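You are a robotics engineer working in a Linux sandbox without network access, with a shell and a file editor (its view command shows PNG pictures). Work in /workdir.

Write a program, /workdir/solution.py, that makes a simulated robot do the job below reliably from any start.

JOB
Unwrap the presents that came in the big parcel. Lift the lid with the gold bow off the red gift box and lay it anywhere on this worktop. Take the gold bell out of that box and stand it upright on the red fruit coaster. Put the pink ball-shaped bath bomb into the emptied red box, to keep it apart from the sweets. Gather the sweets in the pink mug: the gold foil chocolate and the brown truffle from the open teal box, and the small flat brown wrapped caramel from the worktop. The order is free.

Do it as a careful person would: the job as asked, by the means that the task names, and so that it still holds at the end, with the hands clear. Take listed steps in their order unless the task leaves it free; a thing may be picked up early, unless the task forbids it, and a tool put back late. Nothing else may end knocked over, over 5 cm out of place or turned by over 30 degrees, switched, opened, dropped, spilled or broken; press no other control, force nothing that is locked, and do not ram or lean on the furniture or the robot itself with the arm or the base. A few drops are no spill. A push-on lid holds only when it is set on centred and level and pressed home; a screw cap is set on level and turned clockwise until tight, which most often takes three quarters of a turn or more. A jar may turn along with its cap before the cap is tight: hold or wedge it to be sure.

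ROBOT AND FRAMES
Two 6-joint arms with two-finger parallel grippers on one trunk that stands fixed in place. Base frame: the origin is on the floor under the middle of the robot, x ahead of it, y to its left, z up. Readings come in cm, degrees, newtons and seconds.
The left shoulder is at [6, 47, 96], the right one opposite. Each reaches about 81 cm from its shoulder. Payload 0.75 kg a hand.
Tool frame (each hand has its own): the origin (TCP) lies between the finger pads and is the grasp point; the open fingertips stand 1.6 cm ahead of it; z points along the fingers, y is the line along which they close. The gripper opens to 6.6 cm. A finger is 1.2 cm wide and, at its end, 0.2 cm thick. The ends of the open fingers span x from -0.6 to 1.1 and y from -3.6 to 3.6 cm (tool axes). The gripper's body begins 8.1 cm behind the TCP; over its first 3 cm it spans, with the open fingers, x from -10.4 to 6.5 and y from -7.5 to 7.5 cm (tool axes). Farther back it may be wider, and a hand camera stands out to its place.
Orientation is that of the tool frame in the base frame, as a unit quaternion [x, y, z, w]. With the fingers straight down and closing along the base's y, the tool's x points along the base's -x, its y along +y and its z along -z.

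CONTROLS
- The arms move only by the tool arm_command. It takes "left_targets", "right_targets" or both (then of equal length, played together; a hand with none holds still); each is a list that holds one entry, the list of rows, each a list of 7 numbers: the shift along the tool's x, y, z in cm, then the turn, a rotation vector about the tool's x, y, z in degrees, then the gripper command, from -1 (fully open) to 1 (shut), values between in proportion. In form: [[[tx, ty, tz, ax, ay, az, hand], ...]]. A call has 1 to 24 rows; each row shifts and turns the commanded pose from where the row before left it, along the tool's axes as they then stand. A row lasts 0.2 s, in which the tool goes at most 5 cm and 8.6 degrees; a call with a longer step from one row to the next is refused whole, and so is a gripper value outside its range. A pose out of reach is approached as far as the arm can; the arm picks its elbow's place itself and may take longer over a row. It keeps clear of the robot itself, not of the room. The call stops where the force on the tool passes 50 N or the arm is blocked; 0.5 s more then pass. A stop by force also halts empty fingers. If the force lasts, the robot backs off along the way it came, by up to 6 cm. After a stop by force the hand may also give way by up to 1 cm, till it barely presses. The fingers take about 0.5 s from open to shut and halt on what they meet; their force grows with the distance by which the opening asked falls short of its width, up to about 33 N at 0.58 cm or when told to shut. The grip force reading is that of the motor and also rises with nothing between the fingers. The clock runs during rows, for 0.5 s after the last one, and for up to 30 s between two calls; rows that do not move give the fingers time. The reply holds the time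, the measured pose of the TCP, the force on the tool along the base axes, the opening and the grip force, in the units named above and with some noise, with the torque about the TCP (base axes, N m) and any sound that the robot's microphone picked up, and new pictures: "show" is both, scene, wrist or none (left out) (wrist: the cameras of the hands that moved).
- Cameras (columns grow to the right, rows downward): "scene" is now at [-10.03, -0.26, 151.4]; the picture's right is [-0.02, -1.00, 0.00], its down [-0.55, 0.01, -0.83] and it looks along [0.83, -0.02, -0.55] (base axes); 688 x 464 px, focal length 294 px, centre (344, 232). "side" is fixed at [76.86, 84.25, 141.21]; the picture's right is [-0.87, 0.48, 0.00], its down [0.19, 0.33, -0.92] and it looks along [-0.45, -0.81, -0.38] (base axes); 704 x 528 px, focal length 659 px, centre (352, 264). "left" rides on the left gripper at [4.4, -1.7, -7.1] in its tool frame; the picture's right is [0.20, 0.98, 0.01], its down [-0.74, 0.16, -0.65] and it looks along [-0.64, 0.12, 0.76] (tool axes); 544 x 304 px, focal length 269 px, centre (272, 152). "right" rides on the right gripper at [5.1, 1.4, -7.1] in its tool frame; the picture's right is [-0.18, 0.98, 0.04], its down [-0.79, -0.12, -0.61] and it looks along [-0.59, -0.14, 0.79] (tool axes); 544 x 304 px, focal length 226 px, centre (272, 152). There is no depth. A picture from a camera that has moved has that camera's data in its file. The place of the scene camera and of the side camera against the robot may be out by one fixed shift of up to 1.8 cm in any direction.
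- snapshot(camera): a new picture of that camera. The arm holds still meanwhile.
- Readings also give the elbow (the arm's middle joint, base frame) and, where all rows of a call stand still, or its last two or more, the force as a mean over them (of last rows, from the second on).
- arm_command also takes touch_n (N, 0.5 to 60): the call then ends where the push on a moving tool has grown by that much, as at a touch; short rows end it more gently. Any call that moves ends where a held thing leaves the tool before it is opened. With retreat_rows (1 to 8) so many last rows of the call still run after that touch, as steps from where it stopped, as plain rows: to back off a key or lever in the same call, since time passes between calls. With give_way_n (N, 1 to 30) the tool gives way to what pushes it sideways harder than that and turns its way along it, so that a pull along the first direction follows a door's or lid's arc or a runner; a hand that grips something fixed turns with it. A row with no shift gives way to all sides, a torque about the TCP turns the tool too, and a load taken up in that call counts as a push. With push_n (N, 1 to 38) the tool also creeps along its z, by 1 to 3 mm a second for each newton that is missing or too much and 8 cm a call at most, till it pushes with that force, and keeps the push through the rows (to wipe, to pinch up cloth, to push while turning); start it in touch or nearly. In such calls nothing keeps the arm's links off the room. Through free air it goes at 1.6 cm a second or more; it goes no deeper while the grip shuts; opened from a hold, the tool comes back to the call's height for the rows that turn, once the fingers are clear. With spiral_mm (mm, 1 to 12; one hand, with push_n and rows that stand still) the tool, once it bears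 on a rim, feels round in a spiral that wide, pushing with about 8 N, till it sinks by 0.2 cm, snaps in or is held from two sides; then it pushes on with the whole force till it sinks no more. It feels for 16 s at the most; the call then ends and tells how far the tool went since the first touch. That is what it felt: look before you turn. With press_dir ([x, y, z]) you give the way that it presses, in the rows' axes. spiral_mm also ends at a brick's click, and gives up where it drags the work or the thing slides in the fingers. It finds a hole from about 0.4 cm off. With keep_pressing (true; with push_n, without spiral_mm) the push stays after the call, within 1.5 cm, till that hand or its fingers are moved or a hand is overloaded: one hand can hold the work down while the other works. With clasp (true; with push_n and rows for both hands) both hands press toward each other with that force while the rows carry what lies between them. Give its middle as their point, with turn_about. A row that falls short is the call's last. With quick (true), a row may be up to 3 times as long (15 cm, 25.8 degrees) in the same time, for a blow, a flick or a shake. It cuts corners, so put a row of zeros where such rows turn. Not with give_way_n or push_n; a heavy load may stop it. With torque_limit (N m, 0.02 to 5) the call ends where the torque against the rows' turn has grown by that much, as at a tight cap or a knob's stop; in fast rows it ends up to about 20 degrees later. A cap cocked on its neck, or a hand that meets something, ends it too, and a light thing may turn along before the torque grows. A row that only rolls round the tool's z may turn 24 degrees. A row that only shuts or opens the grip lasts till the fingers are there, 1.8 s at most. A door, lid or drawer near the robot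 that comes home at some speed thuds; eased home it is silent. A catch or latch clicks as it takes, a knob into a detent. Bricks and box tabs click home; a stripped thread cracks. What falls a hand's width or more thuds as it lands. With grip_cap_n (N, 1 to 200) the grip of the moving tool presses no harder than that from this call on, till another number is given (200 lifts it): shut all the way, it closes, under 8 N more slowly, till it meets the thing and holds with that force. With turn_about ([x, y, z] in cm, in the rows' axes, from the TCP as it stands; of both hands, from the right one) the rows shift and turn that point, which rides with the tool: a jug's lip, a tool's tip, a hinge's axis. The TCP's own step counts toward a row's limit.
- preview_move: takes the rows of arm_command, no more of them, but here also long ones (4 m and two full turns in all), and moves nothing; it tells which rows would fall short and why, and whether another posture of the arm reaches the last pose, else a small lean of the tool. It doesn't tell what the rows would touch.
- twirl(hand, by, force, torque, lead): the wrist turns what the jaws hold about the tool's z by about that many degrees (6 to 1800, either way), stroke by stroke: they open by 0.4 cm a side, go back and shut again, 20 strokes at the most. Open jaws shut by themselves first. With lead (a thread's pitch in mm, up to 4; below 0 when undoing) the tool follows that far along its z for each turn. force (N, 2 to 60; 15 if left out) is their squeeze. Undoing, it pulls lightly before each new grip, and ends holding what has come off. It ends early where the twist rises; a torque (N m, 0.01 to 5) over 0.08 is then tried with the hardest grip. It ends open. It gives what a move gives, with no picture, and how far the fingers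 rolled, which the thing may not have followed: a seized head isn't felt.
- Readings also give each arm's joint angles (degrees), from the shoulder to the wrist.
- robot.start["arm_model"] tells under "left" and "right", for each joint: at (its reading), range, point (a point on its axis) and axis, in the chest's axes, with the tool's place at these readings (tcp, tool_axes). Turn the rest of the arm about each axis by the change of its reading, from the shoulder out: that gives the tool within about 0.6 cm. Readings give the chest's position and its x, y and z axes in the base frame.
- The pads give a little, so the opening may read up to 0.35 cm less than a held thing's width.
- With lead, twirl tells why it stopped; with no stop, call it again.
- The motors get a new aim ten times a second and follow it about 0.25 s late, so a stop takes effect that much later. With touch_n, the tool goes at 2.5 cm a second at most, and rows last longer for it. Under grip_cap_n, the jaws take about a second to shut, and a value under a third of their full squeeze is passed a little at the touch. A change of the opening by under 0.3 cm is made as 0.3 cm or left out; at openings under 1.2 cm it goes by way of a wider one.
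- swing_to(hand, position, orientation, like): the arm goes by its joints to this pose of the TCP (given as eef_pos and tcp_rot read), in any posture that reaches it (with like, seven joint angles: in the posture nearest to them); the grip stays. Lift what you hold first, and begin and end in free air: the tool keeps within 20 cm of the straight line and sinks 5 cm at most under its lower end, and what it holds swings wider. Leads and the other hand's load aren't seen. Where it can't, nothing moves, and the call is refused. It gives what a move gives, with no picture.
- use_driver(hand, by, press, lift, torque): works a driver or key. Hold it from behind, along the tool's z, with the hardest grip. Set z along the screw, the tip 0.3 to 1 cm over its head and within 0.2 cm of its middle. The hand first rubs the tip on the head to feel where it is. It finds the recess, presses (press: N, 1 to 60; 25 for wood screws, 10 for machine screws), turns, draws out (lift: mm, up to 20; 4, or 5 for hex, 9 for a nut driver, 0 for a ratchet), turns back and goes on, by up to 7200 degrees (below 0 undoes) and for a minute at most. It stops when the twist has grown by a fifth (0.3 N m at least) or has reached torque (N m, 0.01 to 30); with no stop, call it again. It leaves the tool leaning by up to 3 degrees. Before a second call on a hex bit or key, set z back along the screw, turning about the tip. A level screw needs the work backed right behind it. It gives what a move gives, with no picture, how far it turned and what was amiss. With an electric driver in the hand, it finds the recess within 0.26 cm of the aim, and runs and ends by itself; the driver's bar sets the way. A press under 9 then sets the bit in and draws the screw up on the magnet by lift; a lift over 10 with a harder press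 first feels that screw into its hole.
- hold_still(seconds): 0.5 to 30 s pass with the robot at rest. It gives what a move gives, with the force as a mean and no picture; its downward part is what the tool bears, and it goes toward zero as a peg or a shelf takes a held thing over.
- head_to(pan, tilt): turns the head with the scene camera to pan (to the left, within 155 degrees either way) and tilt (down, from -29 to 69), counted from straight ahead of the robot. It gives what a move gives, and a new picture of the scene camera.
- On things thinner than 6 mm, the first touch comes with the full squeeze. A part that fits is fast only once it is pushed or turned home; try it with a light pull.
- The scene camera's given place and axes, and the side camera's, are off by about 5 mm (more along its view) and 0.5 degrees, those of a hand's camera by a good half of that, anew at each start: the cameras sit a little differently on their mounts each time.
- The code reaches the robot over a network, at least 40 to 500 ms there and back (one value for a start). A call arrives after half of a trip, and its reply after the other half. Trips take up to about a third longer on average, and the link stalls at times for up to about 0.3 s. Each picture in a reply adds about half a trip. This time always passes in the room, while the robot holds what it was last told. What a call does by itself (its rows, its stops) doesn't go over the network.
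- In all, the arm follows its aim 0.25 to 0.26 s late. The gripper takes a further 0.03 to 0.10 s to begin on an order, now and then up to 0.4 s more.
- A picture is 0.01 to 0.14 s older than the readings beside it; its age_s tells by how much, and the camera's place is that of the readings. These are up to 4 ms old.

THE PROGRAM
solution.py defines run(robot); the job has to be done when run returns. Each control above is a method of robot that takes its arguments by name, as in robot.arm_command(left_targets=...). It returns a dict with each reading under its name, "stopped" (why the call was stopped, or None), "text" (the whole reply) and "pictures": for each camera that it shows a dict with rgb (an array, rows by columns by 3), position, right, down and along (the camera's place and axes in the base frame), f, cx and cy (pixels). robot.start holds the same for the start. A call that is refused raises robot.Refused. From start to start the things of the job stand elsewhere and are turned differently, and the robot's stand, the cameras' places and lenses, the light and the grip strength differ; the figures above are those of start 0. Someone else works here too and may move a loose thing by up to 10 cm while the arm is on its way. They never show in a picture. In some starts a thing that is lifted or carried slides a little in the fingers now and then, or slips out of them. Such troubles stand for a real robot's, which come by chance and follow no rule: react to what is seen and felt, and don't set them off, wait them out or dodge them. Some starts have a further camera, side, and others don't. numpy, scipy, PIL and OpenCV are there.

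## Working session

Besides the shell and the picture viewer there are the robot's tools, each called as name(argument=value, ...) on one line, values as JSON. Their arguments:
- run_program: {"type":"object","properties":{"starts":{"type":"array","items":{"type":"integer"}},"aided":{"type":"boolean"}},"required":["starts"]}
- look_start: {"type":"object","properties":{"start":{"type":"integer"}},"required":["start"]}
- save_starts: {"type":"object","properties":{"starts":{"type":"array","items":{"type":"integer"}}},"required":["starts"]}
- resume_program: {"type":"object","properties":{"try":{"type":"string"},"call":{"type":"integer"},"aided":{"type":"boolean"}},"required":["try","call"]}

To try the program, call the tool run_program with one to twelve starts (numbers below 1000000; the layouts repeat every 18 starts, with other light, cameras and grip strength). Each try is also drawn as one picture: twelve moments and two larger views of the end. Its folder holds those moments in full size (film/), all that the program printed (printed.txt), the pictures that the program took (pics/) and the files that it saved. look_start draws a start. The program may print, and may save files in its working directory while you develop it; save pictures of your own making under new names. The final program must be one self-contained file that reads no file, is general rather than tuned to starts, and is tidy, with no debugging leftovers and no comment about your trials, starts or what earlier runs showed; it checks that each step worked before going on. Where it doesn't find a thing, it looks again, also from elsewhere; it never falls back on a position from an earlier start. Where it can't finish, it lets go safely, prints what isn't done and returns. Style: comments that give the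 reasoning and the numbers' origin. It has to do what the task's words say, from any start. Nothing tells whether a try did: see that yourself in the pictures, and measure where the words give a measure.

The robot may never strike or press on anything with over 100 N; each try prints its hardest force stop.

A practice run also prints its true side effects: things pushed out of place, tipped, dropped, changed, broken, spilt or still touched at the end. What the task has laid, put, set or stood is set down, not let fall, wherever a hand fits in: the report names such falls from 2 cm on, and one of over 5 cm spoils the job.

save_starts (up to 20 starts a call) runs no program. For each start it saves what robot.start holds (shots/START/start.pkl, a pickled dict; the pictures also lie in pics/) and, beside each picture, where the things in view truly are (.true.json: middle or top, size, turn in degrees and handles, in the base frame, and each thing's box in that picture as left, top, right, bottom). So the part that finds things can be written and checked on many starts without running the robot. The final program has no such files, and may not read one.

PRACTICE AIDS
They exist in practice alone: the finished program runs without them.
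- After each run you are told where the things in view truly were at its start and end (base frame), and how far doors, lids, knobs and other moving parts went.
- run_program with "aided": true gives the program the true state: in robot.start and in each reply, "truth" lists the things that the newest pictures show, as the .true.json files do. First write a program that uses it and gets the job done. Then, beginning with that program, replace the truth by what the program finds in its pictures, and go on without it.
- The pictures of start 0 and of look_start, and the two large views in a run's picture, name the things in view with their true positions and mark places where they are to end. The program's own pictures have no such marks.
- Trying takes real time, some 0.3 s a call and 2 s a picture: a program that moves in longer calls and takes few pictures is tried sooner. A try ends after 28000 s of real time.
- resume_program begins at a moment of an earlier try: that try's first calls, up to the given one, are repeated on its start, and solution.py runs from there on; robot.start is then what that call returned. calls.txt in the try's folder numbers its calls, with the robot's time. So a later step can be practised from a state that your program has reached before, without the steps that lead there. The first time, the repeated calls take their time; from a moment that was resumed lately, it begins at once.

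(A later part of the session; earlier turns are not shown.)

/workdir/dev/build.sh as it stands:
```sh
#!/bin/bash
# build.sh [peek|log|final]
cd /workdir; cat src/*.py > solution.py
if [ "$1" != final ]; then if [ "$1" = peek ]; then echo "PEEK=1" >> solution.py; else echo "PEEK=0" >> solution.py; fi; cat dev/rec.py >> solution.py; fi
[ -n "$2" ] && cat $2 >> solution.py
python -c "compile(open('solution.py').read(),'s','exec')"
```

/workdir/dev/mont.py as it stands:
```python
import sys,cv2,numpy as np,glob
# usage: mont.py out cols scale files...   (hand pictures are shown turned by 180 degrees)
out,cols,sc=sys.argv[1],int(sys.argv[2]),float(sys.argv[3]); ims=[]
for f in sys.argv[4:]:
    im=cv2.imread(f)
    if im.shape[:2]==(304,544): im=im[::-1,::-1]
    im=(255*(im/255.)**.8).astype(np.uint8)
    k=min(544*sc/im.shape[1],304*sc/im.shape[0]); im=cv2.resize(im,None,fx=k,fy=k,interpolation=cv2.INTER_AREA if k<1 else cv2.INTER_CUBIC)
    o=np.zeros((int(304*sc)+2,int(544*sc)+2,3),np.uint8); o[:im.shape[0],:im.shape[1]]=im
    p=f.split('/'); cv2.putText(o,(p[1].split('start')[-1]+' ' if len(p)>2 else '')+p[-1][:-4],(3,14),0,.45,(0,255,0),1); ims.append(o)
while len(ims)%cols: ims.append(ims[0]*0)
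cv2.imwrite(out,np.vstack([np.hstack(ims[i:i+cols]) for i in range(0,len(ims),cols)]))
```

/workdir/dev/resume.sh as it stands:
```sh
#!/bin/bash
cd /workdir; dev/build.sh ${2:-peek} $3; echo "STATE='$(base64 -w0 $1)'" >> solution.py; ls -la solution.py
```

```bash
cd /workdir && cat src/f_plan.py && diff bak/045/f_plan.py src/f_plan.py; ls bak/045; for f in src/*.py; do diff -q $f bak/045/$(basename $f); done
```

```text
# -------------------------------------------------------------------------------------- planning

class Plan:
    """The best tool pose of a family, found by a random search that narrows down on its best finds.

    family(*parameters) gives positions, axes and a cost; nearness to joint bounds and obstacles is added.
    """

    WORST = 30.0  # the cost of fingers 3 mm inside a wall, which a light box still gives way to

    def __init__(self, world, arm, family, bounds, gap, load=None, ignore=None, vessel=None, margin=0.0, effort=400):
        self.world, self.arm, self.family, self.gap = world, arm, family, gap
        self.load, self.ignore, self.vessel, self.margin = load, ignore, vessel, margin
        low, high = np.array(bounds, float).T
        random = np.random.default_rng(0)
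        tries = random.uniform(low, high, (effort * len(low), len(low)))
        for spread in (0.08, 0.04, 0.02, 0.01, 0.0):
            costs = self.rate(tries)
            best = tries[np.argsort(costs)[:12]]
            self.choice, self.cost = best[0], costs.min()
            nearby = np.repeat(best, 15, 0) + random.normal(0, spread, (180, len(low))) * (high - low)
            tries = np.vstack([best, np.clip(nearby, low, high)])

    def rate(self, tries):
        p, axes, cost = self.family(*tries.T)
        q = inverse(self.arm.side, p, axes)
        slack = self.arm.slack(q)
        cost = cost + np.where(slack > 0, 2 * np.exp(-np.abs(slack) / 4), 1000 - slack)
        for place, frame in self.world.blocked:
            # Something unseen may stand there. A turn counts by how far it moves the hand's body, 10 cm behind.
            cost += 12 * np.exp(-(length(p - place) ** 2 + (10 * length(axes - frame).max(1)) ** 2) / 36)
        hopeful = cost < self.WORST
        if hopeful.any():
            rooms = self.world.clearances(self.arm, q[hopeful], self.gap, self.load, self.ignore, self.vessel)
            rooms -= self.margin
            if not self.margin:
                # The clutter map errs on the large side, so it forbids a grip only from 3 cm inside.
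                cost[hopeful] += 7 * np.where(rooms[0] > 0, np.exp(-rooms[0]), 1 - rooms[0])
                rooms = rooms[1:]
            tight = 12 * np.exp(-np.maximum(rooms, -1) / 0.33) + np.exp(-np.maximum(rooms, 0) / 1.2)
            cost[hopeful] += tight.sum(0)
        return np.where(hopeful, cost, cost + 500)

    @property
    def pose(self):
        """The chosen pose, for the things' places as they are now believed."""
        p, axes, _ = self.family(*self.choice[:, None])
        return p[0], axes[0]


def plan_route(world, arm, goal):
    """The postures on the way to goal: the joints turn evenly, and the hand rises over what lies between.

    The way is tried at many heights, and the cheapest course through that grid is found step by step.
    A load goes low, where a slip does least harm; an empty hand gives things a wide berth.
    """
    p, axes, _ = forward(arm.side, np.array([arm.joints, goal]))
    levels = np.sort(np.r_[p[:, 2], world.worktop + np.arange(3, 40, 1.5)])
    first, last = np.searchsorted(levels, p[:, 2])
    q = np.linspace(*([arm.posture(np.r_[p[i, :2], z], axes[i]) for z in levels] for i in (0, 1)), 30)
    q = arm.bounded(q)
    p, axes, _ = forward(arm.side, q)
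    lowest = arm.load.points if arm.load else block((0, 1), (-3.4, 3.4), (TIP,))
    height = p[..., 2] + (axes[..., 2, :] @ lowest.T).min(-1) - world.worktop
    rooms = world.clearances(arm, q.reshape(-1, 6), arm.gap, arm.load).reshape(-1, *height.shape)
    # The clutter map errs on the large side, so it must not outweigh a thing that is surely there.
    rooms = np.array([np.maximum(rooms[0], 0), *np.maximum([*rooms[1:], height], -1)])
    # With these weights a load keeps some 3 cm from everything, and an empty hand 5 cm.
    if arm.load:
        rate = 1 + 50 * np.exp(-rooms / 0.7).sum(0) + 0.2 * np.abs(height)
    else:
        rate = 1 + 50 * np.exp(-rooms / 1.0).sum(0) + 0.1 * np.maximum(15 - height, 0)
    across, upward = (length(np.diff(p, axis=i)) + np.abs(np.diff(q, axis=i)).max(-1) / 5 for i in (0, 1))
    climbs = np.cumsum(np.pad(upward * (rate[:, 1:] + rate[:, :-1]), ((0, 0), (1, 0))), 1)
    strides = np.pad(across * (rate[1:] + rate[:-1]), ((1, 0), (0, 0)))
    totals, origins = np.where(np.arange(len(levels)) == first, 0, np.inf), []
    for stride, climb in zip(strides, climbs):
        options = (totals + stride)[:, None] + np.abs(climb[:, None] - climb)
        totals = options.min(0)
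        origins.append(options.argmin(0))
    route = []
    for postures, origin in zip(q[::-1], origins[::-1]):
        route += [postures[round(k)] for k in np.linspace(last, origin[last], abs(last - origin[last]) + 1)]
        last = origin[last]
    return route[::-1]


def way_out(axes):
    """Up along the fingers' faces. Going straight up, the lower of two slanting fingers would set a ball rolling."""
    return UP - axes[2, 1] * axes[:, 1]


def plan_approach(grip):
    """Where the hand stops for a look before a grip, and the side from which it then comes in.

    Drawn back along the camera's gaze, and later along the fingers, it keeps the thing in its picture.
    Where something stands in that way, it comes from more nearly above.
    """
    world, arm, (p, axes), options = grip.world, grip.arm, grip.pose, []
    for steep, far in itertools.product((0, 0.2, 0.4, 0.7, 1), (8, 10, 12, 14)):
        ways = steep * way_out(axes) - (1 - steep) * np.array([axes @ arm.gaze, axes[:, 2]])
        lookout, back = ways / length(ways)[:, None]
        q = np.array([arm.posture(p + shift, axes) for shift in (far * lookout, 7.5 * back, 4 * back, 0 * back)])
        waiting = world.clearances(arm, q[:1], FULL_GAP)
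        coming = world.clearances(arm, q[1:], grip.gap, ignore=grip.ignore, vessel=grip.vessel)
        # It wants 1.5 cm of room, or as much as the grip itself has.
        lacking = max(1.5 - waiting.min(), (np.minimum(coming[:, -1:], 1.5) - coming).max(), 0)
        options.append((steep + 0.03 * far + lacking, p + far * lookout, back))
    return min(options, key=lambda option: option[0])[1:]


def tilted(heading, tilt):
    """Turns that swing what points down toward this heading."""
    return turn(UP, heading) @ turn(Y, -tilt) @ turn(UP, -heading)


def plan_look(world, arm, point, distance, slant, away_from):
    """A pose that shows the point at that slant from above, past the fingers and all else that could hide it."""
    gaze = world.picture(arm.side).clearest_gaze() if arm.load else arm.gaze
    out = bearing(point - SHOULDER[arm.side])
    inside = [name for name in world.standing if world.distance(name, point) < 0]
    vessel = any(KINDS[name].wall for name in inside)

    def family(yaw, heading, tilt, far):
        axes = tilted(out + heading, tilt) @ attitude(out + yaw)
        sight = axes @ gaze
        off_slant = (np.degrees(np.arccos(-sight[:, 2])) - slant) / (10 if vessel else 28)
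        cost = 0.2 * (far - distance) + off_slant ** 2 + (yaw / 70) ** 2 + (tilt * heading / 2000) ** 2
        ray = point - np.arange(2, 20, 1.5)[:, None, None] * sight
        for name in world.standing.difference(inside):
            cost += 1.5 * np.clip(3 - world.distance(name, ray).min(0), 0, 5)
        for earlier in away_from:
            cost += 4 * np.exp(-(length(sight - earlier) / 0.3) ** 2)
        return point - axes @ arm.lens - far[:, None] * sight, axes, cost

    bounds = [(-150, 150), (-60, 60), (-25, 60), (distance, 70)]
    return Plan(world, arm, family, bounds, FULL_GAP, arm.load, margin=2.5)


def lid_grips(world, arm, name):
    """Across the outer end of one of the bow's stiff loops, which stand 1.8 cm high.

    The knot is too low for a firm hold, and near it the ribbon's edge catches on the fingertips.
    """
    def family(pitch, along, loop, flip):
        axes = attitude(world.belief[name][3] + BOW_SKEW + 180 * np.round(flip), pitch)
        spot = (np.sign(loop) * along)[:, None] * turn(UP, BOW_SKEW)[:, 0] + (KINDS[name].high[2] + 1.05) * UP
        return world.at(name, spot) - axes @ [0.45, 0, 0.9], axes, (pitch / 35) ** 2 + 10 * (along - 3.2) ** 2

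    return [Plan(world, arm, family, [band, (2.9, 3.4), (-1, 1), (0, 1)], 4.6, ignore=name)
            for band in ((-25, 20), (20, 38), (38, 56))]


def bell_grips(world, arm, name):
    """Across the bulge of the wooden handle, 7.3 cm above the bell's lip."""
    def family(yaw, pitch, depth):
        axes = attitude(yaw, pitch)
        pinch = 0.4 * X + depth[:, None] * UP
        cost = (pitch / 40) ** 2 + 2 * (depth - 0.2) ** 2
        return world.at(name, (0, 0, 7.3)) - np.einsum("nij,nj->ni", axes, pinch), axes, cost

    return [Plan(world, arm, family, [(-180, 180), band, (0.2, 0.9)], 3.8, ignore=name, vessel=world.vessel_of(name))
            for band in ((-15, 20), (20, 32), (32, 42), (42, 56))]


def bomb_grips(world, arm, name):
    """About its middle. Its belt can be as wide as the open fingers; on a slant it is narrower."""
    width = 2 * KINDS[name].high[0] * world.belief[name][4]
    slant = np.interp(width, (5.9, 6.6), (0, 38))

    def family(yaw, pitch, lean):
        axes = attitude(yaw, pitch, lean)
        p = world.middle(name) - axes @ [0.45, 0, 0.7]
        tips = p[:, None, 2] + axes[:, 2] @ block((0, 1), (-3.4, 3.4), (TIP,)).T - world.worktop
        cost = (pitch / 35) ** 2 + ((np.abs(lean) - slant) / 4) ** 2 + 30 * np.maximum(0.3 - tips.min(1), 0)
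        return p, axes, cost

    return [Plan(world, arm, family, [(-180, 180), pitches, leans], FULL_GAP, ignore=name)
            for pitches in ((-30, 15), (15, 50)) for leans in ((-42, 0), (0, 42))]


def sweet_grips(world, arm, name):
    """About its middle, by the very fingertips, since the fingers hardly fit into the box or the mug."""
    vessel = world.vessel_of(name)

    def family(yaw, pitch, lean):
        axes = attitude(yaw, pitch, lean)
        return world.middle(name) - axes @ [0.45, 0, 1.0], axes, (pitch / 25) ** 2 + (lean / 12) ** 2

    gap = 2 * KINDS[name].high[0] + (0.65 if vessel else 2.0)
    return [Plan(world, arm, family, [(-180, 180), (-35, 45), (-25, 25)], gap, ignore=name, vessel=vessel)]


def caramel_grips(world, arm, name):
    """Across its middle and on a slant, so that it can be fed into the mug end first.

    Its sides are steep only in their lowest 7 mm, so the fingertips' lower corners all but meet the worktop.
    Out of a tight spot it is taken by one of its narrow ends, however the fingers fit.
    """
    def plan(pitches, alongs, flip, gap, askew=0):
        def family(pitch, along, skew, lean):
            yaw = world.belief[name][3] + flip
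            axes = attitude(yaw + skew, pitch, lean)
            spot = world.at(name) - (np.sign(pitch) * along)[:, None] * turn(UP, yaw)[:, 0]
            spot[:, 2] += np.abs(axes[:, 2, :2]) @ [0.5, gap / 2] + 0.2
            cost = (pitch / 45) ** 2 + 4 * (along - np.mean(alongs)) ** 2 + (skew / 12) ** 2 + (lean / 5) ** 2
            return spot - axes @ [0.45, 0, FINGER[0, 0]], axes, cost

        return Plan(world, arm, family, [pitches, alongs, (-askew, askew), (-askew / 2, askew / 2)], gap, ignore=name)

    plans = [plan(pitches, (0.1, 0.7), flip, 4.6)
             for pitches in ((-42, -25), (-25, -5), (5, 32), (32, 50)) for flip in (0, 180)]
    if min(plan.cost for plan in plans) > Plan.WORST / 2:
        plans += [plan(pitches, alongs, flip, 3.6, 25)
                  for pitches in ((-55, -1), (1, 60)) for alongs in ((2.6, 3.8), (-3.8, -2.6)) for flip in (0, 180)]
    return plans


def upright_over(load, spot, yaw, tip=0.0):
    """The tool poses that stand the load there, turned to yaw and tipped a little about the closing line."""
    axes = turn(UP, yaw) @ load.axes.T @ turn(Y, -np.asarray(tip, float))
    return spot - axes @ load.foot, axes


def onto_coaster(world, arm, load, gap):
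    """Tipped by a few degrees, which gains reach, the broad bell still rocks upright by itself."""
    def family(yaw, tip, dx, dy):
        spot = world.at("coaster") + np.c_[dx, dy, COASTER_HEIGHT + 3.1 * np.abs(np.radians(tip))]
        return *upright_over(load, spot, yaw, tip), (tip / 4) ** 2 + 3 * (dx ** 2 + dy ** 2)

    return Plan(world, arm, family, [(-180, 180), (-9, 9), (-0.7, 0.7), (-0.7, 0.7)], gap + 2, load, "coaster")


def into_red_box(world, arm, load, gap):
    def family(yaw, pitch, lean, dx, dy, above):
        axes = attitude(yaw, pitch, lean)
        spot = world.at("red box") + np.c_[dx, dy, BOX_FLOOR + length(load.middle - load.foot) + above]
        return spot - axes @ load.middle, axes, (pitch / 25) ** 2 + (lean / 12) ** 2 + 4 * above

    bounds = [(-180, 180), (-30, 35), (-10, 10), (-2, 2), (-2, 2), (0, 1.2)]
    return Plan(world, arm, family, bounds, FULL_GAP, load, vessel="red box")


def into_mug(world, arm, load, gap):
    """As deep as the fingers fit. The caramel is longer than the mug is wide, so it has to go in steeply."""
    long = load.name == "caramel"

    def family(yaw, pitch, lean, dx, dy, height):
        axes = attitude(yaw, pitch, lean)
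        cost = 2.5 * (height - MUG_HEIGHT + 3.5) + 0.5 * (dx ** 2 + dy ** 2)
        if long:
            cost += 60 * np.maximum(0.8 - np.abs(axes[:, 2] @ load.axes[:, 0]), 0)
            # Held by an end, it may hang any way, and has to be laid down and taken anew.
            cost += 100 * (length(load.middle - TIP * UP) > 2)
        return world.at("mug") + np.c_[dx, dy, height] - axes @ load.middle, axes, cost

    bounds = [(-180, 180), (-45, 50), (-45, 45), (-1.5, 1.5), (-1.5, 1.5), (MUG_HEIGHT - 3.5, MUG_HEIGHT + 1)]
    return Plan(world, arm, family, bounds, gap + 0.4, load, vessel="mug")


def onto_worktop(world, arm, load, gap, liking):
    """On a bare spot; liking(spots) is the cost of each."""
    free = world.free_radius(load.name)
    outline = (load.points - load.foot) @ load.axes * [1, 1, 0]

    def family(x, y, yaw):
        spot = np.c_[x, y, np.full(len(x), world.worktop)]
        room = cell_values(free, spot[:, None] + outline @ turn(UP, -yaw)).min(1)
        room = np.minimum(room, cell_values(free, spot) - KINDS[load.name].high[1])
        cost = 5 * np.exp(-room / 1.5) + 100 * (room <= 0) - 0.5 * np.cos(np.radians(yaw - load.state[3]))
        return *upright_over(load, spot, yaw), cost + liking(spot)

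    bounds = [(20, 65), (-60, 60), (-180, 180)]
    return Plan(world, arm, family, bounds, min(gap + 2, FULL_GAP), load, load.name, effort=2500)
197c197
<     """Across its middle, on a slant, so that it can be fed into the mug end first.
---
>     """Across its middle and on a slant, so that it can be fed into the mug end first.
199,200c199,200
<     Toward its ends it tapers and slips. Its sides are steep only in their lowest 7 mm, so the fingertips'
<     lower corners all but meet the worktop.
---
>     Its sides are steep only in their lowest 7 mm, so the fingertips' lower corners all but meet the worktop.
>     Out of a tight spot it is taken by one of its narrow ends, however the fingers fit.
202,210c202,218
<     def family(pitch, along, flip):
<         yaw = world.belief[name][3] + flip
<         axes = attitude(yaw, pitch)
<         spot = world.at(name) - (np.sign(pitch) * along)[:, None] * turn(UP, yaw)[..., 0]
<         spot[:, 2] += 0.5 * np.abs(axes[:, 2, 0]) + 0.2
<         return spot - axes @ [0.45, 0, FINGER[0, 0]], axes, (pitch / 45) ** 2 + 4 * (along - 0.4) ** 2
< 
<     return [Plan(world, arm, family, [band, (0, 0.6), (flip, flip)], 4.6, ignore=name)
<             for band in ((-42, -25), (-25, -5), (5, 32), (32, 50)) for flip in (0, 180)]
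---
>     def plan(pitches, alongs, flip, gap, askew=0):
>         def family(pitch, along, skew, lean):
>             yaw = world.belief[name][3] + flip
>             axes = attitude(yaw + skew, pitch, lean)
>             spot = world.at(name) - (np.sign(pitch) * along)[:, None] * turn(UP, yaw)[:, 0]
>             spot[:, 2] += np.abs(axes[:, 2, :2]) @ [0.5, gap / 2] + 0.2
>             cost = (pitch / 45) ** 2 + 4 * (along - np.mean(alongs)) ** 2 + (skew / 12) ** 2 + (lean / 5) ** 2
>             return spot - axes @ [0.45, 0, FINGER[0, 0]], axes, cost
> 
>         return Plan(world, arm, family, [pitches, alongs, (-askew, askew), (-askew / 2, askew / 2)], gap, ignore=name)
> 
>     plans = [plan(pitches, (0.1, 0.7), flip, 4.6)
>              for pitches in ((-42, -25), (-25, -5), (5, 32), (32, 50)) for flip in (0, 180)]
>     if min(plan.cost for plan in plans) > Plan.WORST / 2:
>         plans += [plan(pitches, alongs, flip, 3.6, 25)
>                   for pitches in ((-55, -1), (1, 60)) for alongs in ((2.6, 3.8), (-3.8, -2.6)) for flip in (0, 180)]
>     return plans
246a255,256
>             # Held by an end, it may hang any way, and has to be laid down and taken anew.
>             cost += 100 * (length(load.middle - TIP * UP) > 2)
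a_kin.py
b_shapes.py
c_vision.py
d_world.py
e_arm.py
f_plan.py
g_job.py
Files src/f_plan.py and bak/045/f_plan.py differ
Files src/g_job.py and bak/045/g_job.py differ
```

```bash
cd /workdir && cat dev/rec.py dev/x_slip.py dev/x_cara.py dev/x_relay.py; ls runs/048_start37 runs/048_start41 runs/048_start42 | grep -v jpg
```

```text
# ---- development only: recorder
import pickle as _pk, time as _t, traceback as _tb, copy as _cp
np.set_printoptions(precision=2,suppress=True,linewidth=220)
_out=open('out.txt','w'); _vf=open('views.pkl','wb'); _D=dict(n=0,T={},calls=0,clock=0,F=0)
def dbg(*a): _out.write(f"{_D['calls']:3} "+' '.join(f'{x:.2f}' if isinstance(x,float) else str(x) for x in a)+'\n'); _out.flush()
_print=print
def print(*a): _print(*a); dbg('PRINT',*a)
_NAMES={'fruit coaster':'coaster','chocolate truffle':'truffle','wrapped caramel':'caramel','bell ornament':'bell','box lid':'lid','bath bomb':'bath bomb','foil chocolate':'foil chocolate'}
class _Robot:
    def __init__(s,r):
        s.r=r; s.start=dict(r.start); s.Refused=r.Refused
        if 'STATE' in globals(): s.start['pictures']={c:dict(position=[0,0,0]) for c in('left','right')}
    def __getattr__(s,n):
        def f(**k):
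            r=getattr(s.r,n)(**k); _D['calls']+=1; _D['clock']=r.get('clock',_D['clock']); _D['last']=r
            if r.get('pictures'):
                _D['T']={}
                for t in r.get('truth') or []:
                    if 'size' not in t: continue
                    nm=_NAMES.get(t['name']); c=np.array(t['centre'])
                    if t['name']=='gift box': nm='teal box' if t['size'][0]<11.5 else 'red box'
                    if t['name']=='mug' and t['size'][0]<11.9: nm='mug'; c=c-turn(UP,t['yaw'])@[1.9,0,0]
                    if nm: _D['T'][nm]=np.r_[c[:2],t['foot_top_z'][0],t['yaw'],t['tilt']]
            if r.get('stopped'): dbg('STOPPED',r['stopped'])
            for l in r['text'].split('\n'):
                if 'sound' in l or 'heard' in l: dbg('SOUND',l)
            return r
        return f
def _draw(W,v,seen,k=2):
    im=cv2.resize(v.rgb[...,::-1],None,fx=k,fy=k,interpolation=cv2.INTER_CUBIC)
    for n in W.standing:
        for p in W.parts(n):
            if v.depth(p).min()>1: cv2.polylines(im,[(((v.polygon(p)+.5)*k-.5)*16).astype(np.int32)],True,(0,255,0) if n in seen else (0,200,255),1,shift=4)
    cs,_=cv2.findContours((~v.clear).astype(np.uint8),cv2.RETR_LIST,cv2.CHAIN_APPROX_SIMPLE); cv2.drawContours(im,[c*k for c in cs],-1,(255,0,0),1)
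    return im if v.camera=='scene' else im[::-1,::-1]
def _wrap(cls,name):
    def deco(f):
        o=getattr(cls,name); setattr(cls,name,lambda *a,**k: f(o,*a,**k))
    return deco
def _save(W,v,tag):
    _pk.dump(dict(n=_D['n'],tag=tag,view={k:getattr(v,k) for k in('camera','f','rgb','shape','centre','given')},postures={s:(q,g,l and l.__dict__) for s,(q,g,l) in v.postures.items()},belief=W.belief.__dict__,standing=W.standing,casts=W.casts,T=v.T,lens={s:a.lens for s,a in W.arms.items()},heights=W.clutter.heights.astype(np.uint8),free=W.clutter.free),_vf); _vf.flush()
@_wrap(View,'__init__')
def _(o,v,*a): o(v,*a); v.T=dict(_D['T'])
@_wrap(World,'measure')
def _(o,W,v,n,*a):
    r=o(W,v,n,*a); _D.setdefault('chi',{}).setdefault(n,[]).append(int(min(r[0],999)) if r[1] else '-'); return r
@_wrap(World,'update')
def _(o,W,v,sought=(),**k):
    _D['n']+=1; _save(W,v,list(sought)); _D['chi']={}; seen=o(W,v,sought,**k)
    e=' '.join(f"{n[:4]}{W.at(n)-v.T[n.replace('gift','red box')][:3]}" for n in set(sought) if n in seen and n.replace('gift','red box') in v.T and len(sought)<3)
    if k.get('within')!=4: dbg(f"view{_D['n']}",v.camera[0],('/'.join(n[:4] for n in dict.fromkeys(sought) if n) if len(sought)<3 else 'all')+':',' '.join((n[:4].upper() if n in seen else n[:4])+','.join(map(str,c)) for n,c in _D['chi'].items()),e)
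    cv2.imwrite(f"v{_D['n']:02}.jpg",_draw(W,v,seen),[1,80]); return seen
@_wrap(World,'candidates')
def _(o,W,vs,n,*a):
    r=o(W,vs,n,*a); dbg('cand',n,*[x[:4] for x in r]); return r
def _plan(pl):
    q=inverse(pl.arm.side,*pl.pose); W=pl.world
    rm=W.clearances(pl.arm,q[None],pl.gap,pl.load,pl.ignore,pl.vessel)[:,0]; nm=['clutter','top']+list(W.standing-{pl.ignore})
    dbg('PLAN',pl.family.__qualname__.split('.')[0],pl.arm.side,pl.choice.round(1),'cost',pl.cost,'p',pl.pose[0].round(1),'q',q.round().astype(int),' '.join(f'{n}:{x:.1f}' for n,x in zip(nm,rm) if x<2.0))
@_wrap(Job,'choose_grip')
def _(o,J,*a): r=o(J,*a); _plan(r); a[1]=='bath bomb' and dbg('  size',J.world.belief[a[1]][4:]*[6.1,5.8]); return r
@_wrap(Job,'destination')
def _(o,J,e,arm,*a):
    r=o(J,e,arm,*a)
    if arm.load: _plan(r[0])
    return r
_ff=open('fric.txt','w')
@_wrap(Arm,'follow')
def _(o,a,*x,**k):
    m=a.motors; o(a,*x,**k); _ff.write(' '.join(f'{v:.3f}' for v in np.r_[a.side=='left',bool(a.load),m,a.motors,a.wanted,inverse(a.side,*a.aim),a.way,_D['last'][a.side+'_force']])+'\n'); _ff.flush()
_L=[]
@_wrap(Arm,'line')
def _(o,a,*x,**k): o(a,*x,**k); _L.append('('+','.join(str(int(round(10*m))) for m in a.miss())+')')
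def _peek(a,tag):
    if PEEK:
        W=_D['W']; v=W.enter(W.picture(a.side)); _D['n']+=1; _save(W,v,tag); cv2.imwrite(f"v{_D['n']:02}.jpg",_draw(W,v,()),[1,80]); dbg(f"view{_D['n']}",tag)
for _n in('approach','touch_down'):
    @_wrap(Arm,_n)
    def _(o,a,p,*x,_n=_n,**k):
        _L.clear(); r=o(a,p,*x,**k); dbg(' ',_n,r,''.join(_L),'off',a.pose[0]-p); return r
@_wrap(Arm,'shut')
def _(o,a,*x): r=o(a,*x); dbg('  shut',a.gap,_D['last'].get(a.side+'_grasp_force')); _peek(a,'shut'); return r
@_wrap(Job,'let_go')
def _(o,J,a,*x): g=a.gap; _peek(a,'letgo'); o(J,a,*x); dbg('  let go',g,a.gap)
@_wrap(Job,'shed')
def _(o,J,*a):
    _L.clear()
    try: o(J,*a)
    finally: dbg('  shed',a[1],a[0].gap,''.join(_L))
@_wrap(World,'sweets_in_mug')
def _(o,W,v):
    r=o(W,v); _D['n']+=1; _save(W,v,'inmug'); cv2.imwrite(f"v{_D['n']:02}.jpg",_draw(W,v,()),[1,80]); dbg(f"view{_D['n']}",'SWEETS',r); return r
_route=plan_route
def plan_route(W,a,goal):
    r=np.array(_route(W,a,goal)); rm=W.clearances(a,r,a.gap,a.load)
    if a.load or rm[1:,3:-3].size and rm[1:,3:-3].min()<1.5:
        P,A,_=forward(a.side,r); h=P[:,2]+((A[:,2]@a.load.points.T).min(1) if a.load else 0)-W.worktop; s=np.r_[0,np.cumsum(length(np.diff(P,axis=0)))]
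        dbg('  route',bool(a.load),'room',rm[0].min(),rm[1:].min(),'h',*np.interp(np.arange(0,s[-1],5),s,h).round().astype(int))
    return r
@_wrap(World,'__init__')
def _(o,W,*a): o(W,*a); _D['W']=W
import zlib as _z,base64 as _b
def _dump(J,e):
    W=J.world; st=dict(job={k:v for k,v in J.__dict__.items() if k not in('robot','world','arms')},world={k:v for k,v in W.__dict__.items() if k not in('robot','belief','arms','clutter')},belief=W.belief.__dict__,votes=W.clutter.votes.astype(np.float16),arms={s:{k:v for k,v in a.__dict__.items() if k not in('robot','belief','load')} for s,a in W.arms.items()},errand=e.name,calls=_D['calls'])
    open(f"state_{_D['calls']}_{e.name[:4]}.pkl",'wb').write(_z.compress(_pk.dumps(st)))
@_wrap(Job,'carry_out')
def _(o,J,e,*a):
    if _D.get('skip') and e.name!=_D['skip'] or e.name in _D.get('leave',()): return J.done.add(e.name)
    _D['skip']=None; _dump(J,e); dbg('ERRAND',e.name); return o(J,e,*a)
@_wrap(Job,'take_stock')
def _(o,J):
    if 'STATE' not in globals(): return o(J)
    st=_pk.loads(_z.decompress(_b.b64decode(STATE))); W=J.world; J.__dict__.update(st['job']); W.__dict__.update(st['world']); W.belief.__dict__.update(st['belief']); W.clutter.votes[...,:st['votes'].shape[-1]]=st['votes']; W.remap()
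    for s,a in W.arms.items(): a.__dict__.update(st['arms'][s])
    _D['skip']=st['errand']; _D['calls']=st['calls']; _D['n']=30
_run=run
def run(robot):
    t=_t.process_time()
    try: _run(_Robot(robot))
    except Exception: dbg(_tb.format_exc()); _print(_tb.format_exc()[-150:])
    dbg('END clock',_D['clock'],'cpu',_t.process_time()-t,_D['W'].belief['left'],_D['W'].belief['right'])

# ---- development only: each thing slips once, somewhere on its route
_SC={}
@_wrap(Job,'travel')
def _(o,J,a,goal):
    n=a.load and a.load.name
    if n in SLIPS and n not in _SC: _SC[n]=1; _D['slipnow']=n
    o(J,a,goal)
@_wrap(Arm,'send')
def _(o,a,rows,**k):
    n=_D.pop('slipnow',None)
    if not n: return o(a,rows,**k)
    R=np.random.default_rng(int(a.read_p.sum()*100)); i=int(R.uniform(.1,1)*len(rows)); g=a.gap
    rows=(list(rows)+[np.zeros(6)]*3)[:i+3]
    rows=[[*map(float,r),1. if j<i else float(max(-1,1-2*(g+.6)/FULL_GAP))] for j,r in enumerate(rows)]
    for f in range((len(rows)-1)%24+1-24,len(rows),24):
        a.read(a.robot.arm_command(**{a.side+'_targets':[rows[max(f,0):f+24]]}))
    p,ax=a.pose; _print('EMU',n,(p+ax@a.load.foot-_D['W'].worktop*UP).round()); dbg('EMULATED SLIP',n,p+ax@a.load.foot-_D['W'].worktop*UP)
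    P,F=_D['aim0']
    for r in rows: P,F=P+F@r[:3],F@rotation(np.array(r[3:6]))
    a.aim=P,F; a.wanted=a.motors.copy(); o(a,[np.zeros(6)]*2); raise Failed('emulated slip')
@_wrap(Arm,'follow')
def _(o,a,*x,**k): _D['aim0']=a.aim; o(a,*x,**k)

# ---- development only: many grips of the caramel
def _work(J):
    J.take_stock(); W=J.world; a=W.arms['left']; e=ERRANDS[2]; R=np.random.default_rng(1); J.find('caramel')
    def pose(s,pitch,along,h):
        axes=attitude(s[3],pitch); spot=placed(along*X,s,W.worktop); spot[2]=W.worktop+.5*abs(axes[2,0])+h
        return spot-axes@[.45,0,FINGER[0,0]],axes
    def state():
        t=W.picture('left').T.get('caramel')
        if t is None: t=W.picture('scene').T['caramel']
        y=t[3]+76; return np.r_[t[:2],0,(y+90)%180-90,1,1],t,np.sign(np.cos(np.radians(y)))
    s,t,sg=state(); dbg('first',s,W.belief['caramel'],t,W.worktop); home=np.r_[42,42,0,0,1,1.]
    J.go(a,*(lambda p,ax:(p+5*UP,ax))(*pose(s,0,0,0)))
    for k in range(96):
        pitch,along,h,force=(-25,5,32)[k%3],(-1.3,-.5,.5,1.3)[k%4],.2,(6,14,25)[k//3%3]
        if not k: pitch,along,h,force=0,0,.2,6
        G=[]
        try:
            p,ax=pose(s,pitch,along,h); a.opening=4.2; a.line(p+2.2*UP,ax,pace=2.5); a.learn(); a.approach(p,ax,UP); a.shut(float(force)); n=0
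            while a.gap>3.25 and n<4: n+=1; a.line(p+.12*n*UP,ax); a.shut(float(force))
            hh=a.pose[0][2]-p[2]+h; G=[a.gap]; a.line(p+4*UP,ax,pace=1); G+=[a.gap]
            p,ax=pose(home,pitch,along,h); a.line(p+6*UP,ax,pace=2.5); a.line(p+6*UP,attitude(0,{-25:30,5:50,32:-23,0:30}[pitch]),pace=2.5); a.line(p+6*UP,ax,pace=2.5); G+=[a.gap]; a.line(p+2*UP,ax); a.learn(); a.line(p+.3*UP,ax)
        except Failed as f: G+=[-1 if 'left the' in str(f) else -2]
        dbg('RES',pitch,along,sg,t[4],force,n,hh,'G',*G)
        with contextlib.suppress(Failed): a.open_to(4.2); a.line(a.pose[0]+2.5*UP)
        s,t,sg=state()
Job.work=_work

# ---- development only: many relays of the bomb
def _work(J):
    J.take_stock(); W=J.world; e=ERRANDS[-1]; R=np.random.default_rng(1); out=[]
    for k in range(12):
        goal=np.r_[R.uniform(40,48),R.uniform(-38,-26),W.worktop]
        J.destination=lambda e,a,l,g:(onto_worktop(W,a,l,g,lambda s:length(s-goal)),False)
        try:
            J.pick_up(e); a=J.carrier; a.load.state[3]+=R.uniform(-150,150); held=a.gap
            J.set_down(e,J.destination(e,a,a.load,a.gap)[0]); p=W.at(e.name); ax=a.pose[1]; J.find(e.name)
            d=W.at(e.name)-p; y=ax[:,1]*[1,1,0]*np.sign(ax[2,1]); y/=length(y); out.append(f'{held:.2f}:({d@y:.1f},{d@np.cross(UP,y):.1f})')
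        except Failed as f: print(f); J.recover(e)
    print(*out)
Job.work=_work
runs/048_start37:
calls.txt
film
film.png
fric.txt
out.txt
pics
printed.txt
solution.py
state_155_cara.pkl
state_220_lid.pkl
state_285_bell.pkl
state_28_truf.pkl
state_325_bath.pkl
state_441_cara.pkl
state_60_foil.pkl
views.pkl

runs/048_start41:
calls.txt
film
film.png
fric.txt
out.txt
pics
printed.txt
solution.py
state_107_cara.pkl
state_143_lid.pkl
state_210_bell.pkl
state_251_bath.pkl
state_30_truf.pkl
state_384_cara.pkl
state_391_bath.pkl
state_72_foil.pkl
views.pkl

runs/048_start42:
calls.txt
film
film.png
fric.txt
out.txt
pics
printed.txt
solution.py
state_148_foil.pkl
state_183_cara.pkl
state_216_lid.pkl
state_28_truf.pkl
state_303_cara.pkl
state_309_lid.pkl
views.pkl
```

```bash
cd /workdir && echo "_D['leave']=('lid','bell','bath bomb')" > /tmp/leave.py && dev/resume.sh runs/048_start42/state_303_cara.pkl peek /tmp/leave.py
```

```text
-rw-r--r-- 1 agent agent 1208565 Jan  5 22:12 solution.py
```

resume_program(try="048_start42", call=303, aided=true)

```text
start 42: the program ran to its end; ended at 993 s after 152 calls; force stops 0; side effects: present red lid was dropped, not set down; box lid was let fall 24 cm into its place; picture: runs/049_start42/film.png
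truly, at the start (base frame, cm): box lid middle [47.4, 11.7, 99.6], turned -88.0 degrees; fruit coaster middle [63.5, 21.7, 90.2], turned -87.0 degrees; wrapped caramel middle [41.8, 45.5, 91.0], turned -81.0 degrees; mug middle [52.7, 54.8, 94.8], turned 81.0 degrees; foil chocolate middle [49.2, 33.1, 91.3], turned -92.0 degrees; chocolate truffle middle [49.3, 29.2, 91.5], turned -92.0 degrees; bath bomb middle [41.6, -29.0, 92.7], turned -173.0 degrees; gift box middle [47.4, 11.6, 94.9], turned -88.0 degrees; wooden star middle [35.8, -57.6, 90.9], turned -96.0 degrees; gift box middle [49.2, 31.2, 93.1], turned -92.0 degrees; teaspoon middle [34.7, -72.3, 90.4], turned -96.0 degrees; big parcel middle [68.8, -40.4, 98.5], turned -96.0 degrees
truly, at the end (base frame, cm): box lid middle [48.5, -5.0, 92.1], turned 105.0 degrees; bell ornament middle [47.3, 11.8, 94.6], turned -91.0 degrees; fruit coaster middle [63.5, 21.7, 90.2], turned -87.0 degrees; wrapped caramel middle [52.9, 52.9, 93.7], turned 136.0 degrees; mug middle [52.7, 54.8, 94.8], turned 81.0 degrees; foil chocolate middle [54.5, 52.3, 91.6], turned 104.0 degrees; chocolate truffle middle [50.8, 53.7, 91.9], turned 135.0 degrees; bath bomb middle [41.6, -29.0, 92.7], turned -173.0 degrees; gift box middle [47.3, 12.0, 94.9], turned -87.0 degrees; wooden star middle [35.8, -57.6, 90.9], turned -96.0 degrees; gift box middle [49.0, 31.1, 93.1], turned -92.0 degrees; teaspoon middle [34.7, -72.3, 90.4], turned -96.0 degrees; tumbler middle [62.5, 38.8, 94.6], turned 166.0 degrees
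truly, parts that move: top kitchen chest drawer slides from 0 (shut) to 585 (open) mm: 0 at the start, 0 to 0 on the way, 0 at the end; second kitchen chest drawer slides from 0 (shut) to 585 (open) mm: 0 at the start, 0 to 0 on the way, 0 at the end
caramel: the caramel slipped out
caramel: the caramel slipped out
caramel: the caramel is no longer where it was
```

```bash
cd /workdir && cut -c1-230 runs/049_start42/out.txt
```

```text
303 ERRAND caramel
304 view31 s all: RED 0 TEAL0 MUG0 coas- BATH0 
306 view32 l mug: MUG0 CARA0 mug[0.05 0.04 0.02]
308 view33 l cara: MUG0 CARA0 cara[ 0.71 -0.    1.97]
308 PLAN caramel_grips left [-25.1   3.3   4.6  -3.8] cost 2.64 p [46.5 57.8 91.6] q [ 26  20  94 -25  75 -57] mug:0.9
310 view34 l cara: MUG0 CARA0 cara[ 0.69 -0.    1.97]
314   approach True (-1,0,0)(0,0,0) off [-0.38  1.92  4.08]
315 view35 l cara: CARA0 cara[0.69 0.01 1.97]
317   approach True (0,2,-1)(-1,0,1) off [-0.08  0.81  1.73]
318 view36 l cara: CARA0 cara[0.68 0.03 1.97]
321   approach True (1,0,1)(0,0,0)(-1,-1,-2) off [0.08 0.12 0.22]
323   shut 3.35 3.70
324 view37 shut
326   shut 3.07 3.40
327 view38 shut
328 PRINT caramel: the caramel slipped out
330   shut 0.00 0.10
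331 view39 shut
332 view40 letgo
333   let go 0.00 2.01
335 view41 s all: RED 0 TEAL0 MUG0 coas- BATH0 
338 view42 l mug: MUG0 CARA0 mug[0.05 0.02 0.02]
340 view43 l cara: MUG0 CARA0 cara[ 0.66 -0.    1.97]
340 PLAN caramel_grips left [-25.4   3.3   4.9  -3.8] cost 2.65 p [46.5 57.8 91.6] q [ 26  21  94 -26  75 -56] mug:1.0
342 view44 l cara: MUG0 CARA0 cara[0.63 0.02 1.97]
346   approach True (0,1,0)(0,0,-2) off [-0.35  1.97  4.21]
347 view45 l cara: CARA0 cara[0.64 0.03 1.97]
349   approach True (-1,1,1)(0,0,0) off [-0.2   0.81  1.78]
350 view46 l cara: CARA0 cara[0.64 0.04 1.97]
353   approach True (-1,0,0)(0,0,0)(0,-1,-2) off [-0.02  0.12  0.24]
355   shut 2.91 3.90
356 view47 shut
357 PRINT caramel: the caramel slipped out
359   shut 0.00 7.30
360 view48 shut
361 view49 letgo
362   let go 0.00 2.01
364 view50 s all: RED 0 TEAL0 MUG0 coas- BATH0 
367 view51 l mug: MUG0 CARA0 mug[0.06 0.01 0.02]
369 view52 l cara: MUG0 CARA0 cara[0.69 0.03 1.47]
369 PLAN caramel_grips left [36.1  3.3 -6.8 -0.7] cost 2.04 p [45.9 49.8 91.9] q [ -13   13  109   41   65 -111] mug:1.3
372 view53 l cara: MUG0 CARA0 cara[0.74 0.09 1.47]
376   approach True (0,1,0)(-1,0,-1) off [-0.44 -2.17  3.99]
377 view54 l cara: MUG0 CARA0 cara[0.76 0.18 1.47]
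379   approach True (0,0,0)(1,0,0) off [-0.3  -0.9   1.76]
380 view55 l cara: CARA0 cara[0.75 0.16 1.47]
383   approach True (1,1,0)(0,0,-1)(1,0,-1) off [-0.06  0.    0.05]
385   shut 2.79 3.20
386 view56 shut
387 PLAN onto_worktop left [  44.    59.1 -117.7] cost 0.36 p [41.9 56.  91.9] q [ -1  -2 129  48  41 -90] 
387   route True room 3.32 0.70 h 4 5
391   approach True (1,0,-1)(1,0,0) off [-0.05 -0.02  1.07]
397   touch_down True (0,1,-1)(-1,0,-1)(-2,0,-4)(-3,1,-4)(-4,0,-4)(-4,0,-7) off [ 0.37 -0.02 -0.02]
398 view57 letgo
399   let go 1.52 3.88
401 view58 s all: RED 0 TEAL0 MUG0 COAS0 BATH0 
404 view59 l mug: MUG0 CARA0 mug[ 0.05 -0.01  0.  ]
406 view60 l cara: mug999 CARA0 cara[ 0.49 -0.17  1.96]
406 PLAN caramel_grips left [49.   0.7  0.   0. ] cost 3.68 p [43.7 58.2 91.8] q [  -4    5  128   69   46 -115] top:1.1 mug:0.9
409 view61 l cara: cara- 
409 PRINT caramel: the caramel is no longer where it was
411 view62 s all: RED 0 TEAL0 MUG0 COAS0 BATH0 
413 view63 l mug: MUG0 CARA0 mug[ 0.06 -0.02  0.  ]
415 view64 l cara: MUG0 CARA0 cara[ 0.53 -0.15  1.96]
415 PLAN caramel_grips left [49.2  0.7  0.   0. ] cost 3.84 p [43.8 58.2 91.8] q [  -4    5  128   70   46 -115] top:1.1 mug:0.9
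418 view65 l cara:  
422   approach True (-1,1,-2)(0,1,0) off [-1.7  -3.04  2.92]
423 view66 l cara: mug- 
425   approach True (1,0,0)(1,0,1) off [-0.83 -1.27  1.2 ]
426 view67 l cara: cara- 
429   approach True (1,-1,1)(1,0,1)(0,1,-1) off [ 0.04 -0.06  0.06]
431   shut 2.42 7.10
432 view68 shut
433 PLAN into_mug left [-105.4  -11.5    6.7    0.6    0.2    7.5] cost 5.91 p [52.8 52.9 99.2] q [  3  16  83   9  72 106] mug:0.7
433   route True room 2.94 2.27 h 4 9 11 14 16 15
437 view69 s mug: RED 0 TEAL0 MUG0 coas- BATH0 mug[ 0.02 -0.04  0.  ]
444   approach True (-1,1,0)(-1,0,0)(0,-2,1)(0,0,0)(0,2,-1)(0,2,0)(0,1,2) off [ 0.02 -0.06 -0.16]
445 view70 s mug: RED 0 TEAL0 MUG0 coas- BATH0 mug[-0.01 -0.08  0.  ]
446 view71 letgo
447   let go 2.42 2.82
452 view72 l mug: MUG0 mug[ 0.03 -0.04  0.  ]
454 view73 SWEETS [29.07  2.75 23.97]
455 END clock 992.50 cpu 24.56 [ 0.85 -0.03 -0.29 -2.27 -0.5  -3.01 -0.08  0.37  0.   -0.24  0.19  0.5  -0.03  0.02  0.12 -0.29] [ 1.12 -0.25  0.85 -1.7  -3.2   0.56 -0.17  0.23  0.29  0.26 -0.16 -0.08 -0.11 -0.31 -0.07 -0.16]
```

```bash
cd /workdir && python dev/mont.py /tmp/m.png 3 1.1 runs/049_start42/v{33,36,38,47,52,56,57,60,68}.jpg
```

```text
(no output)
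```

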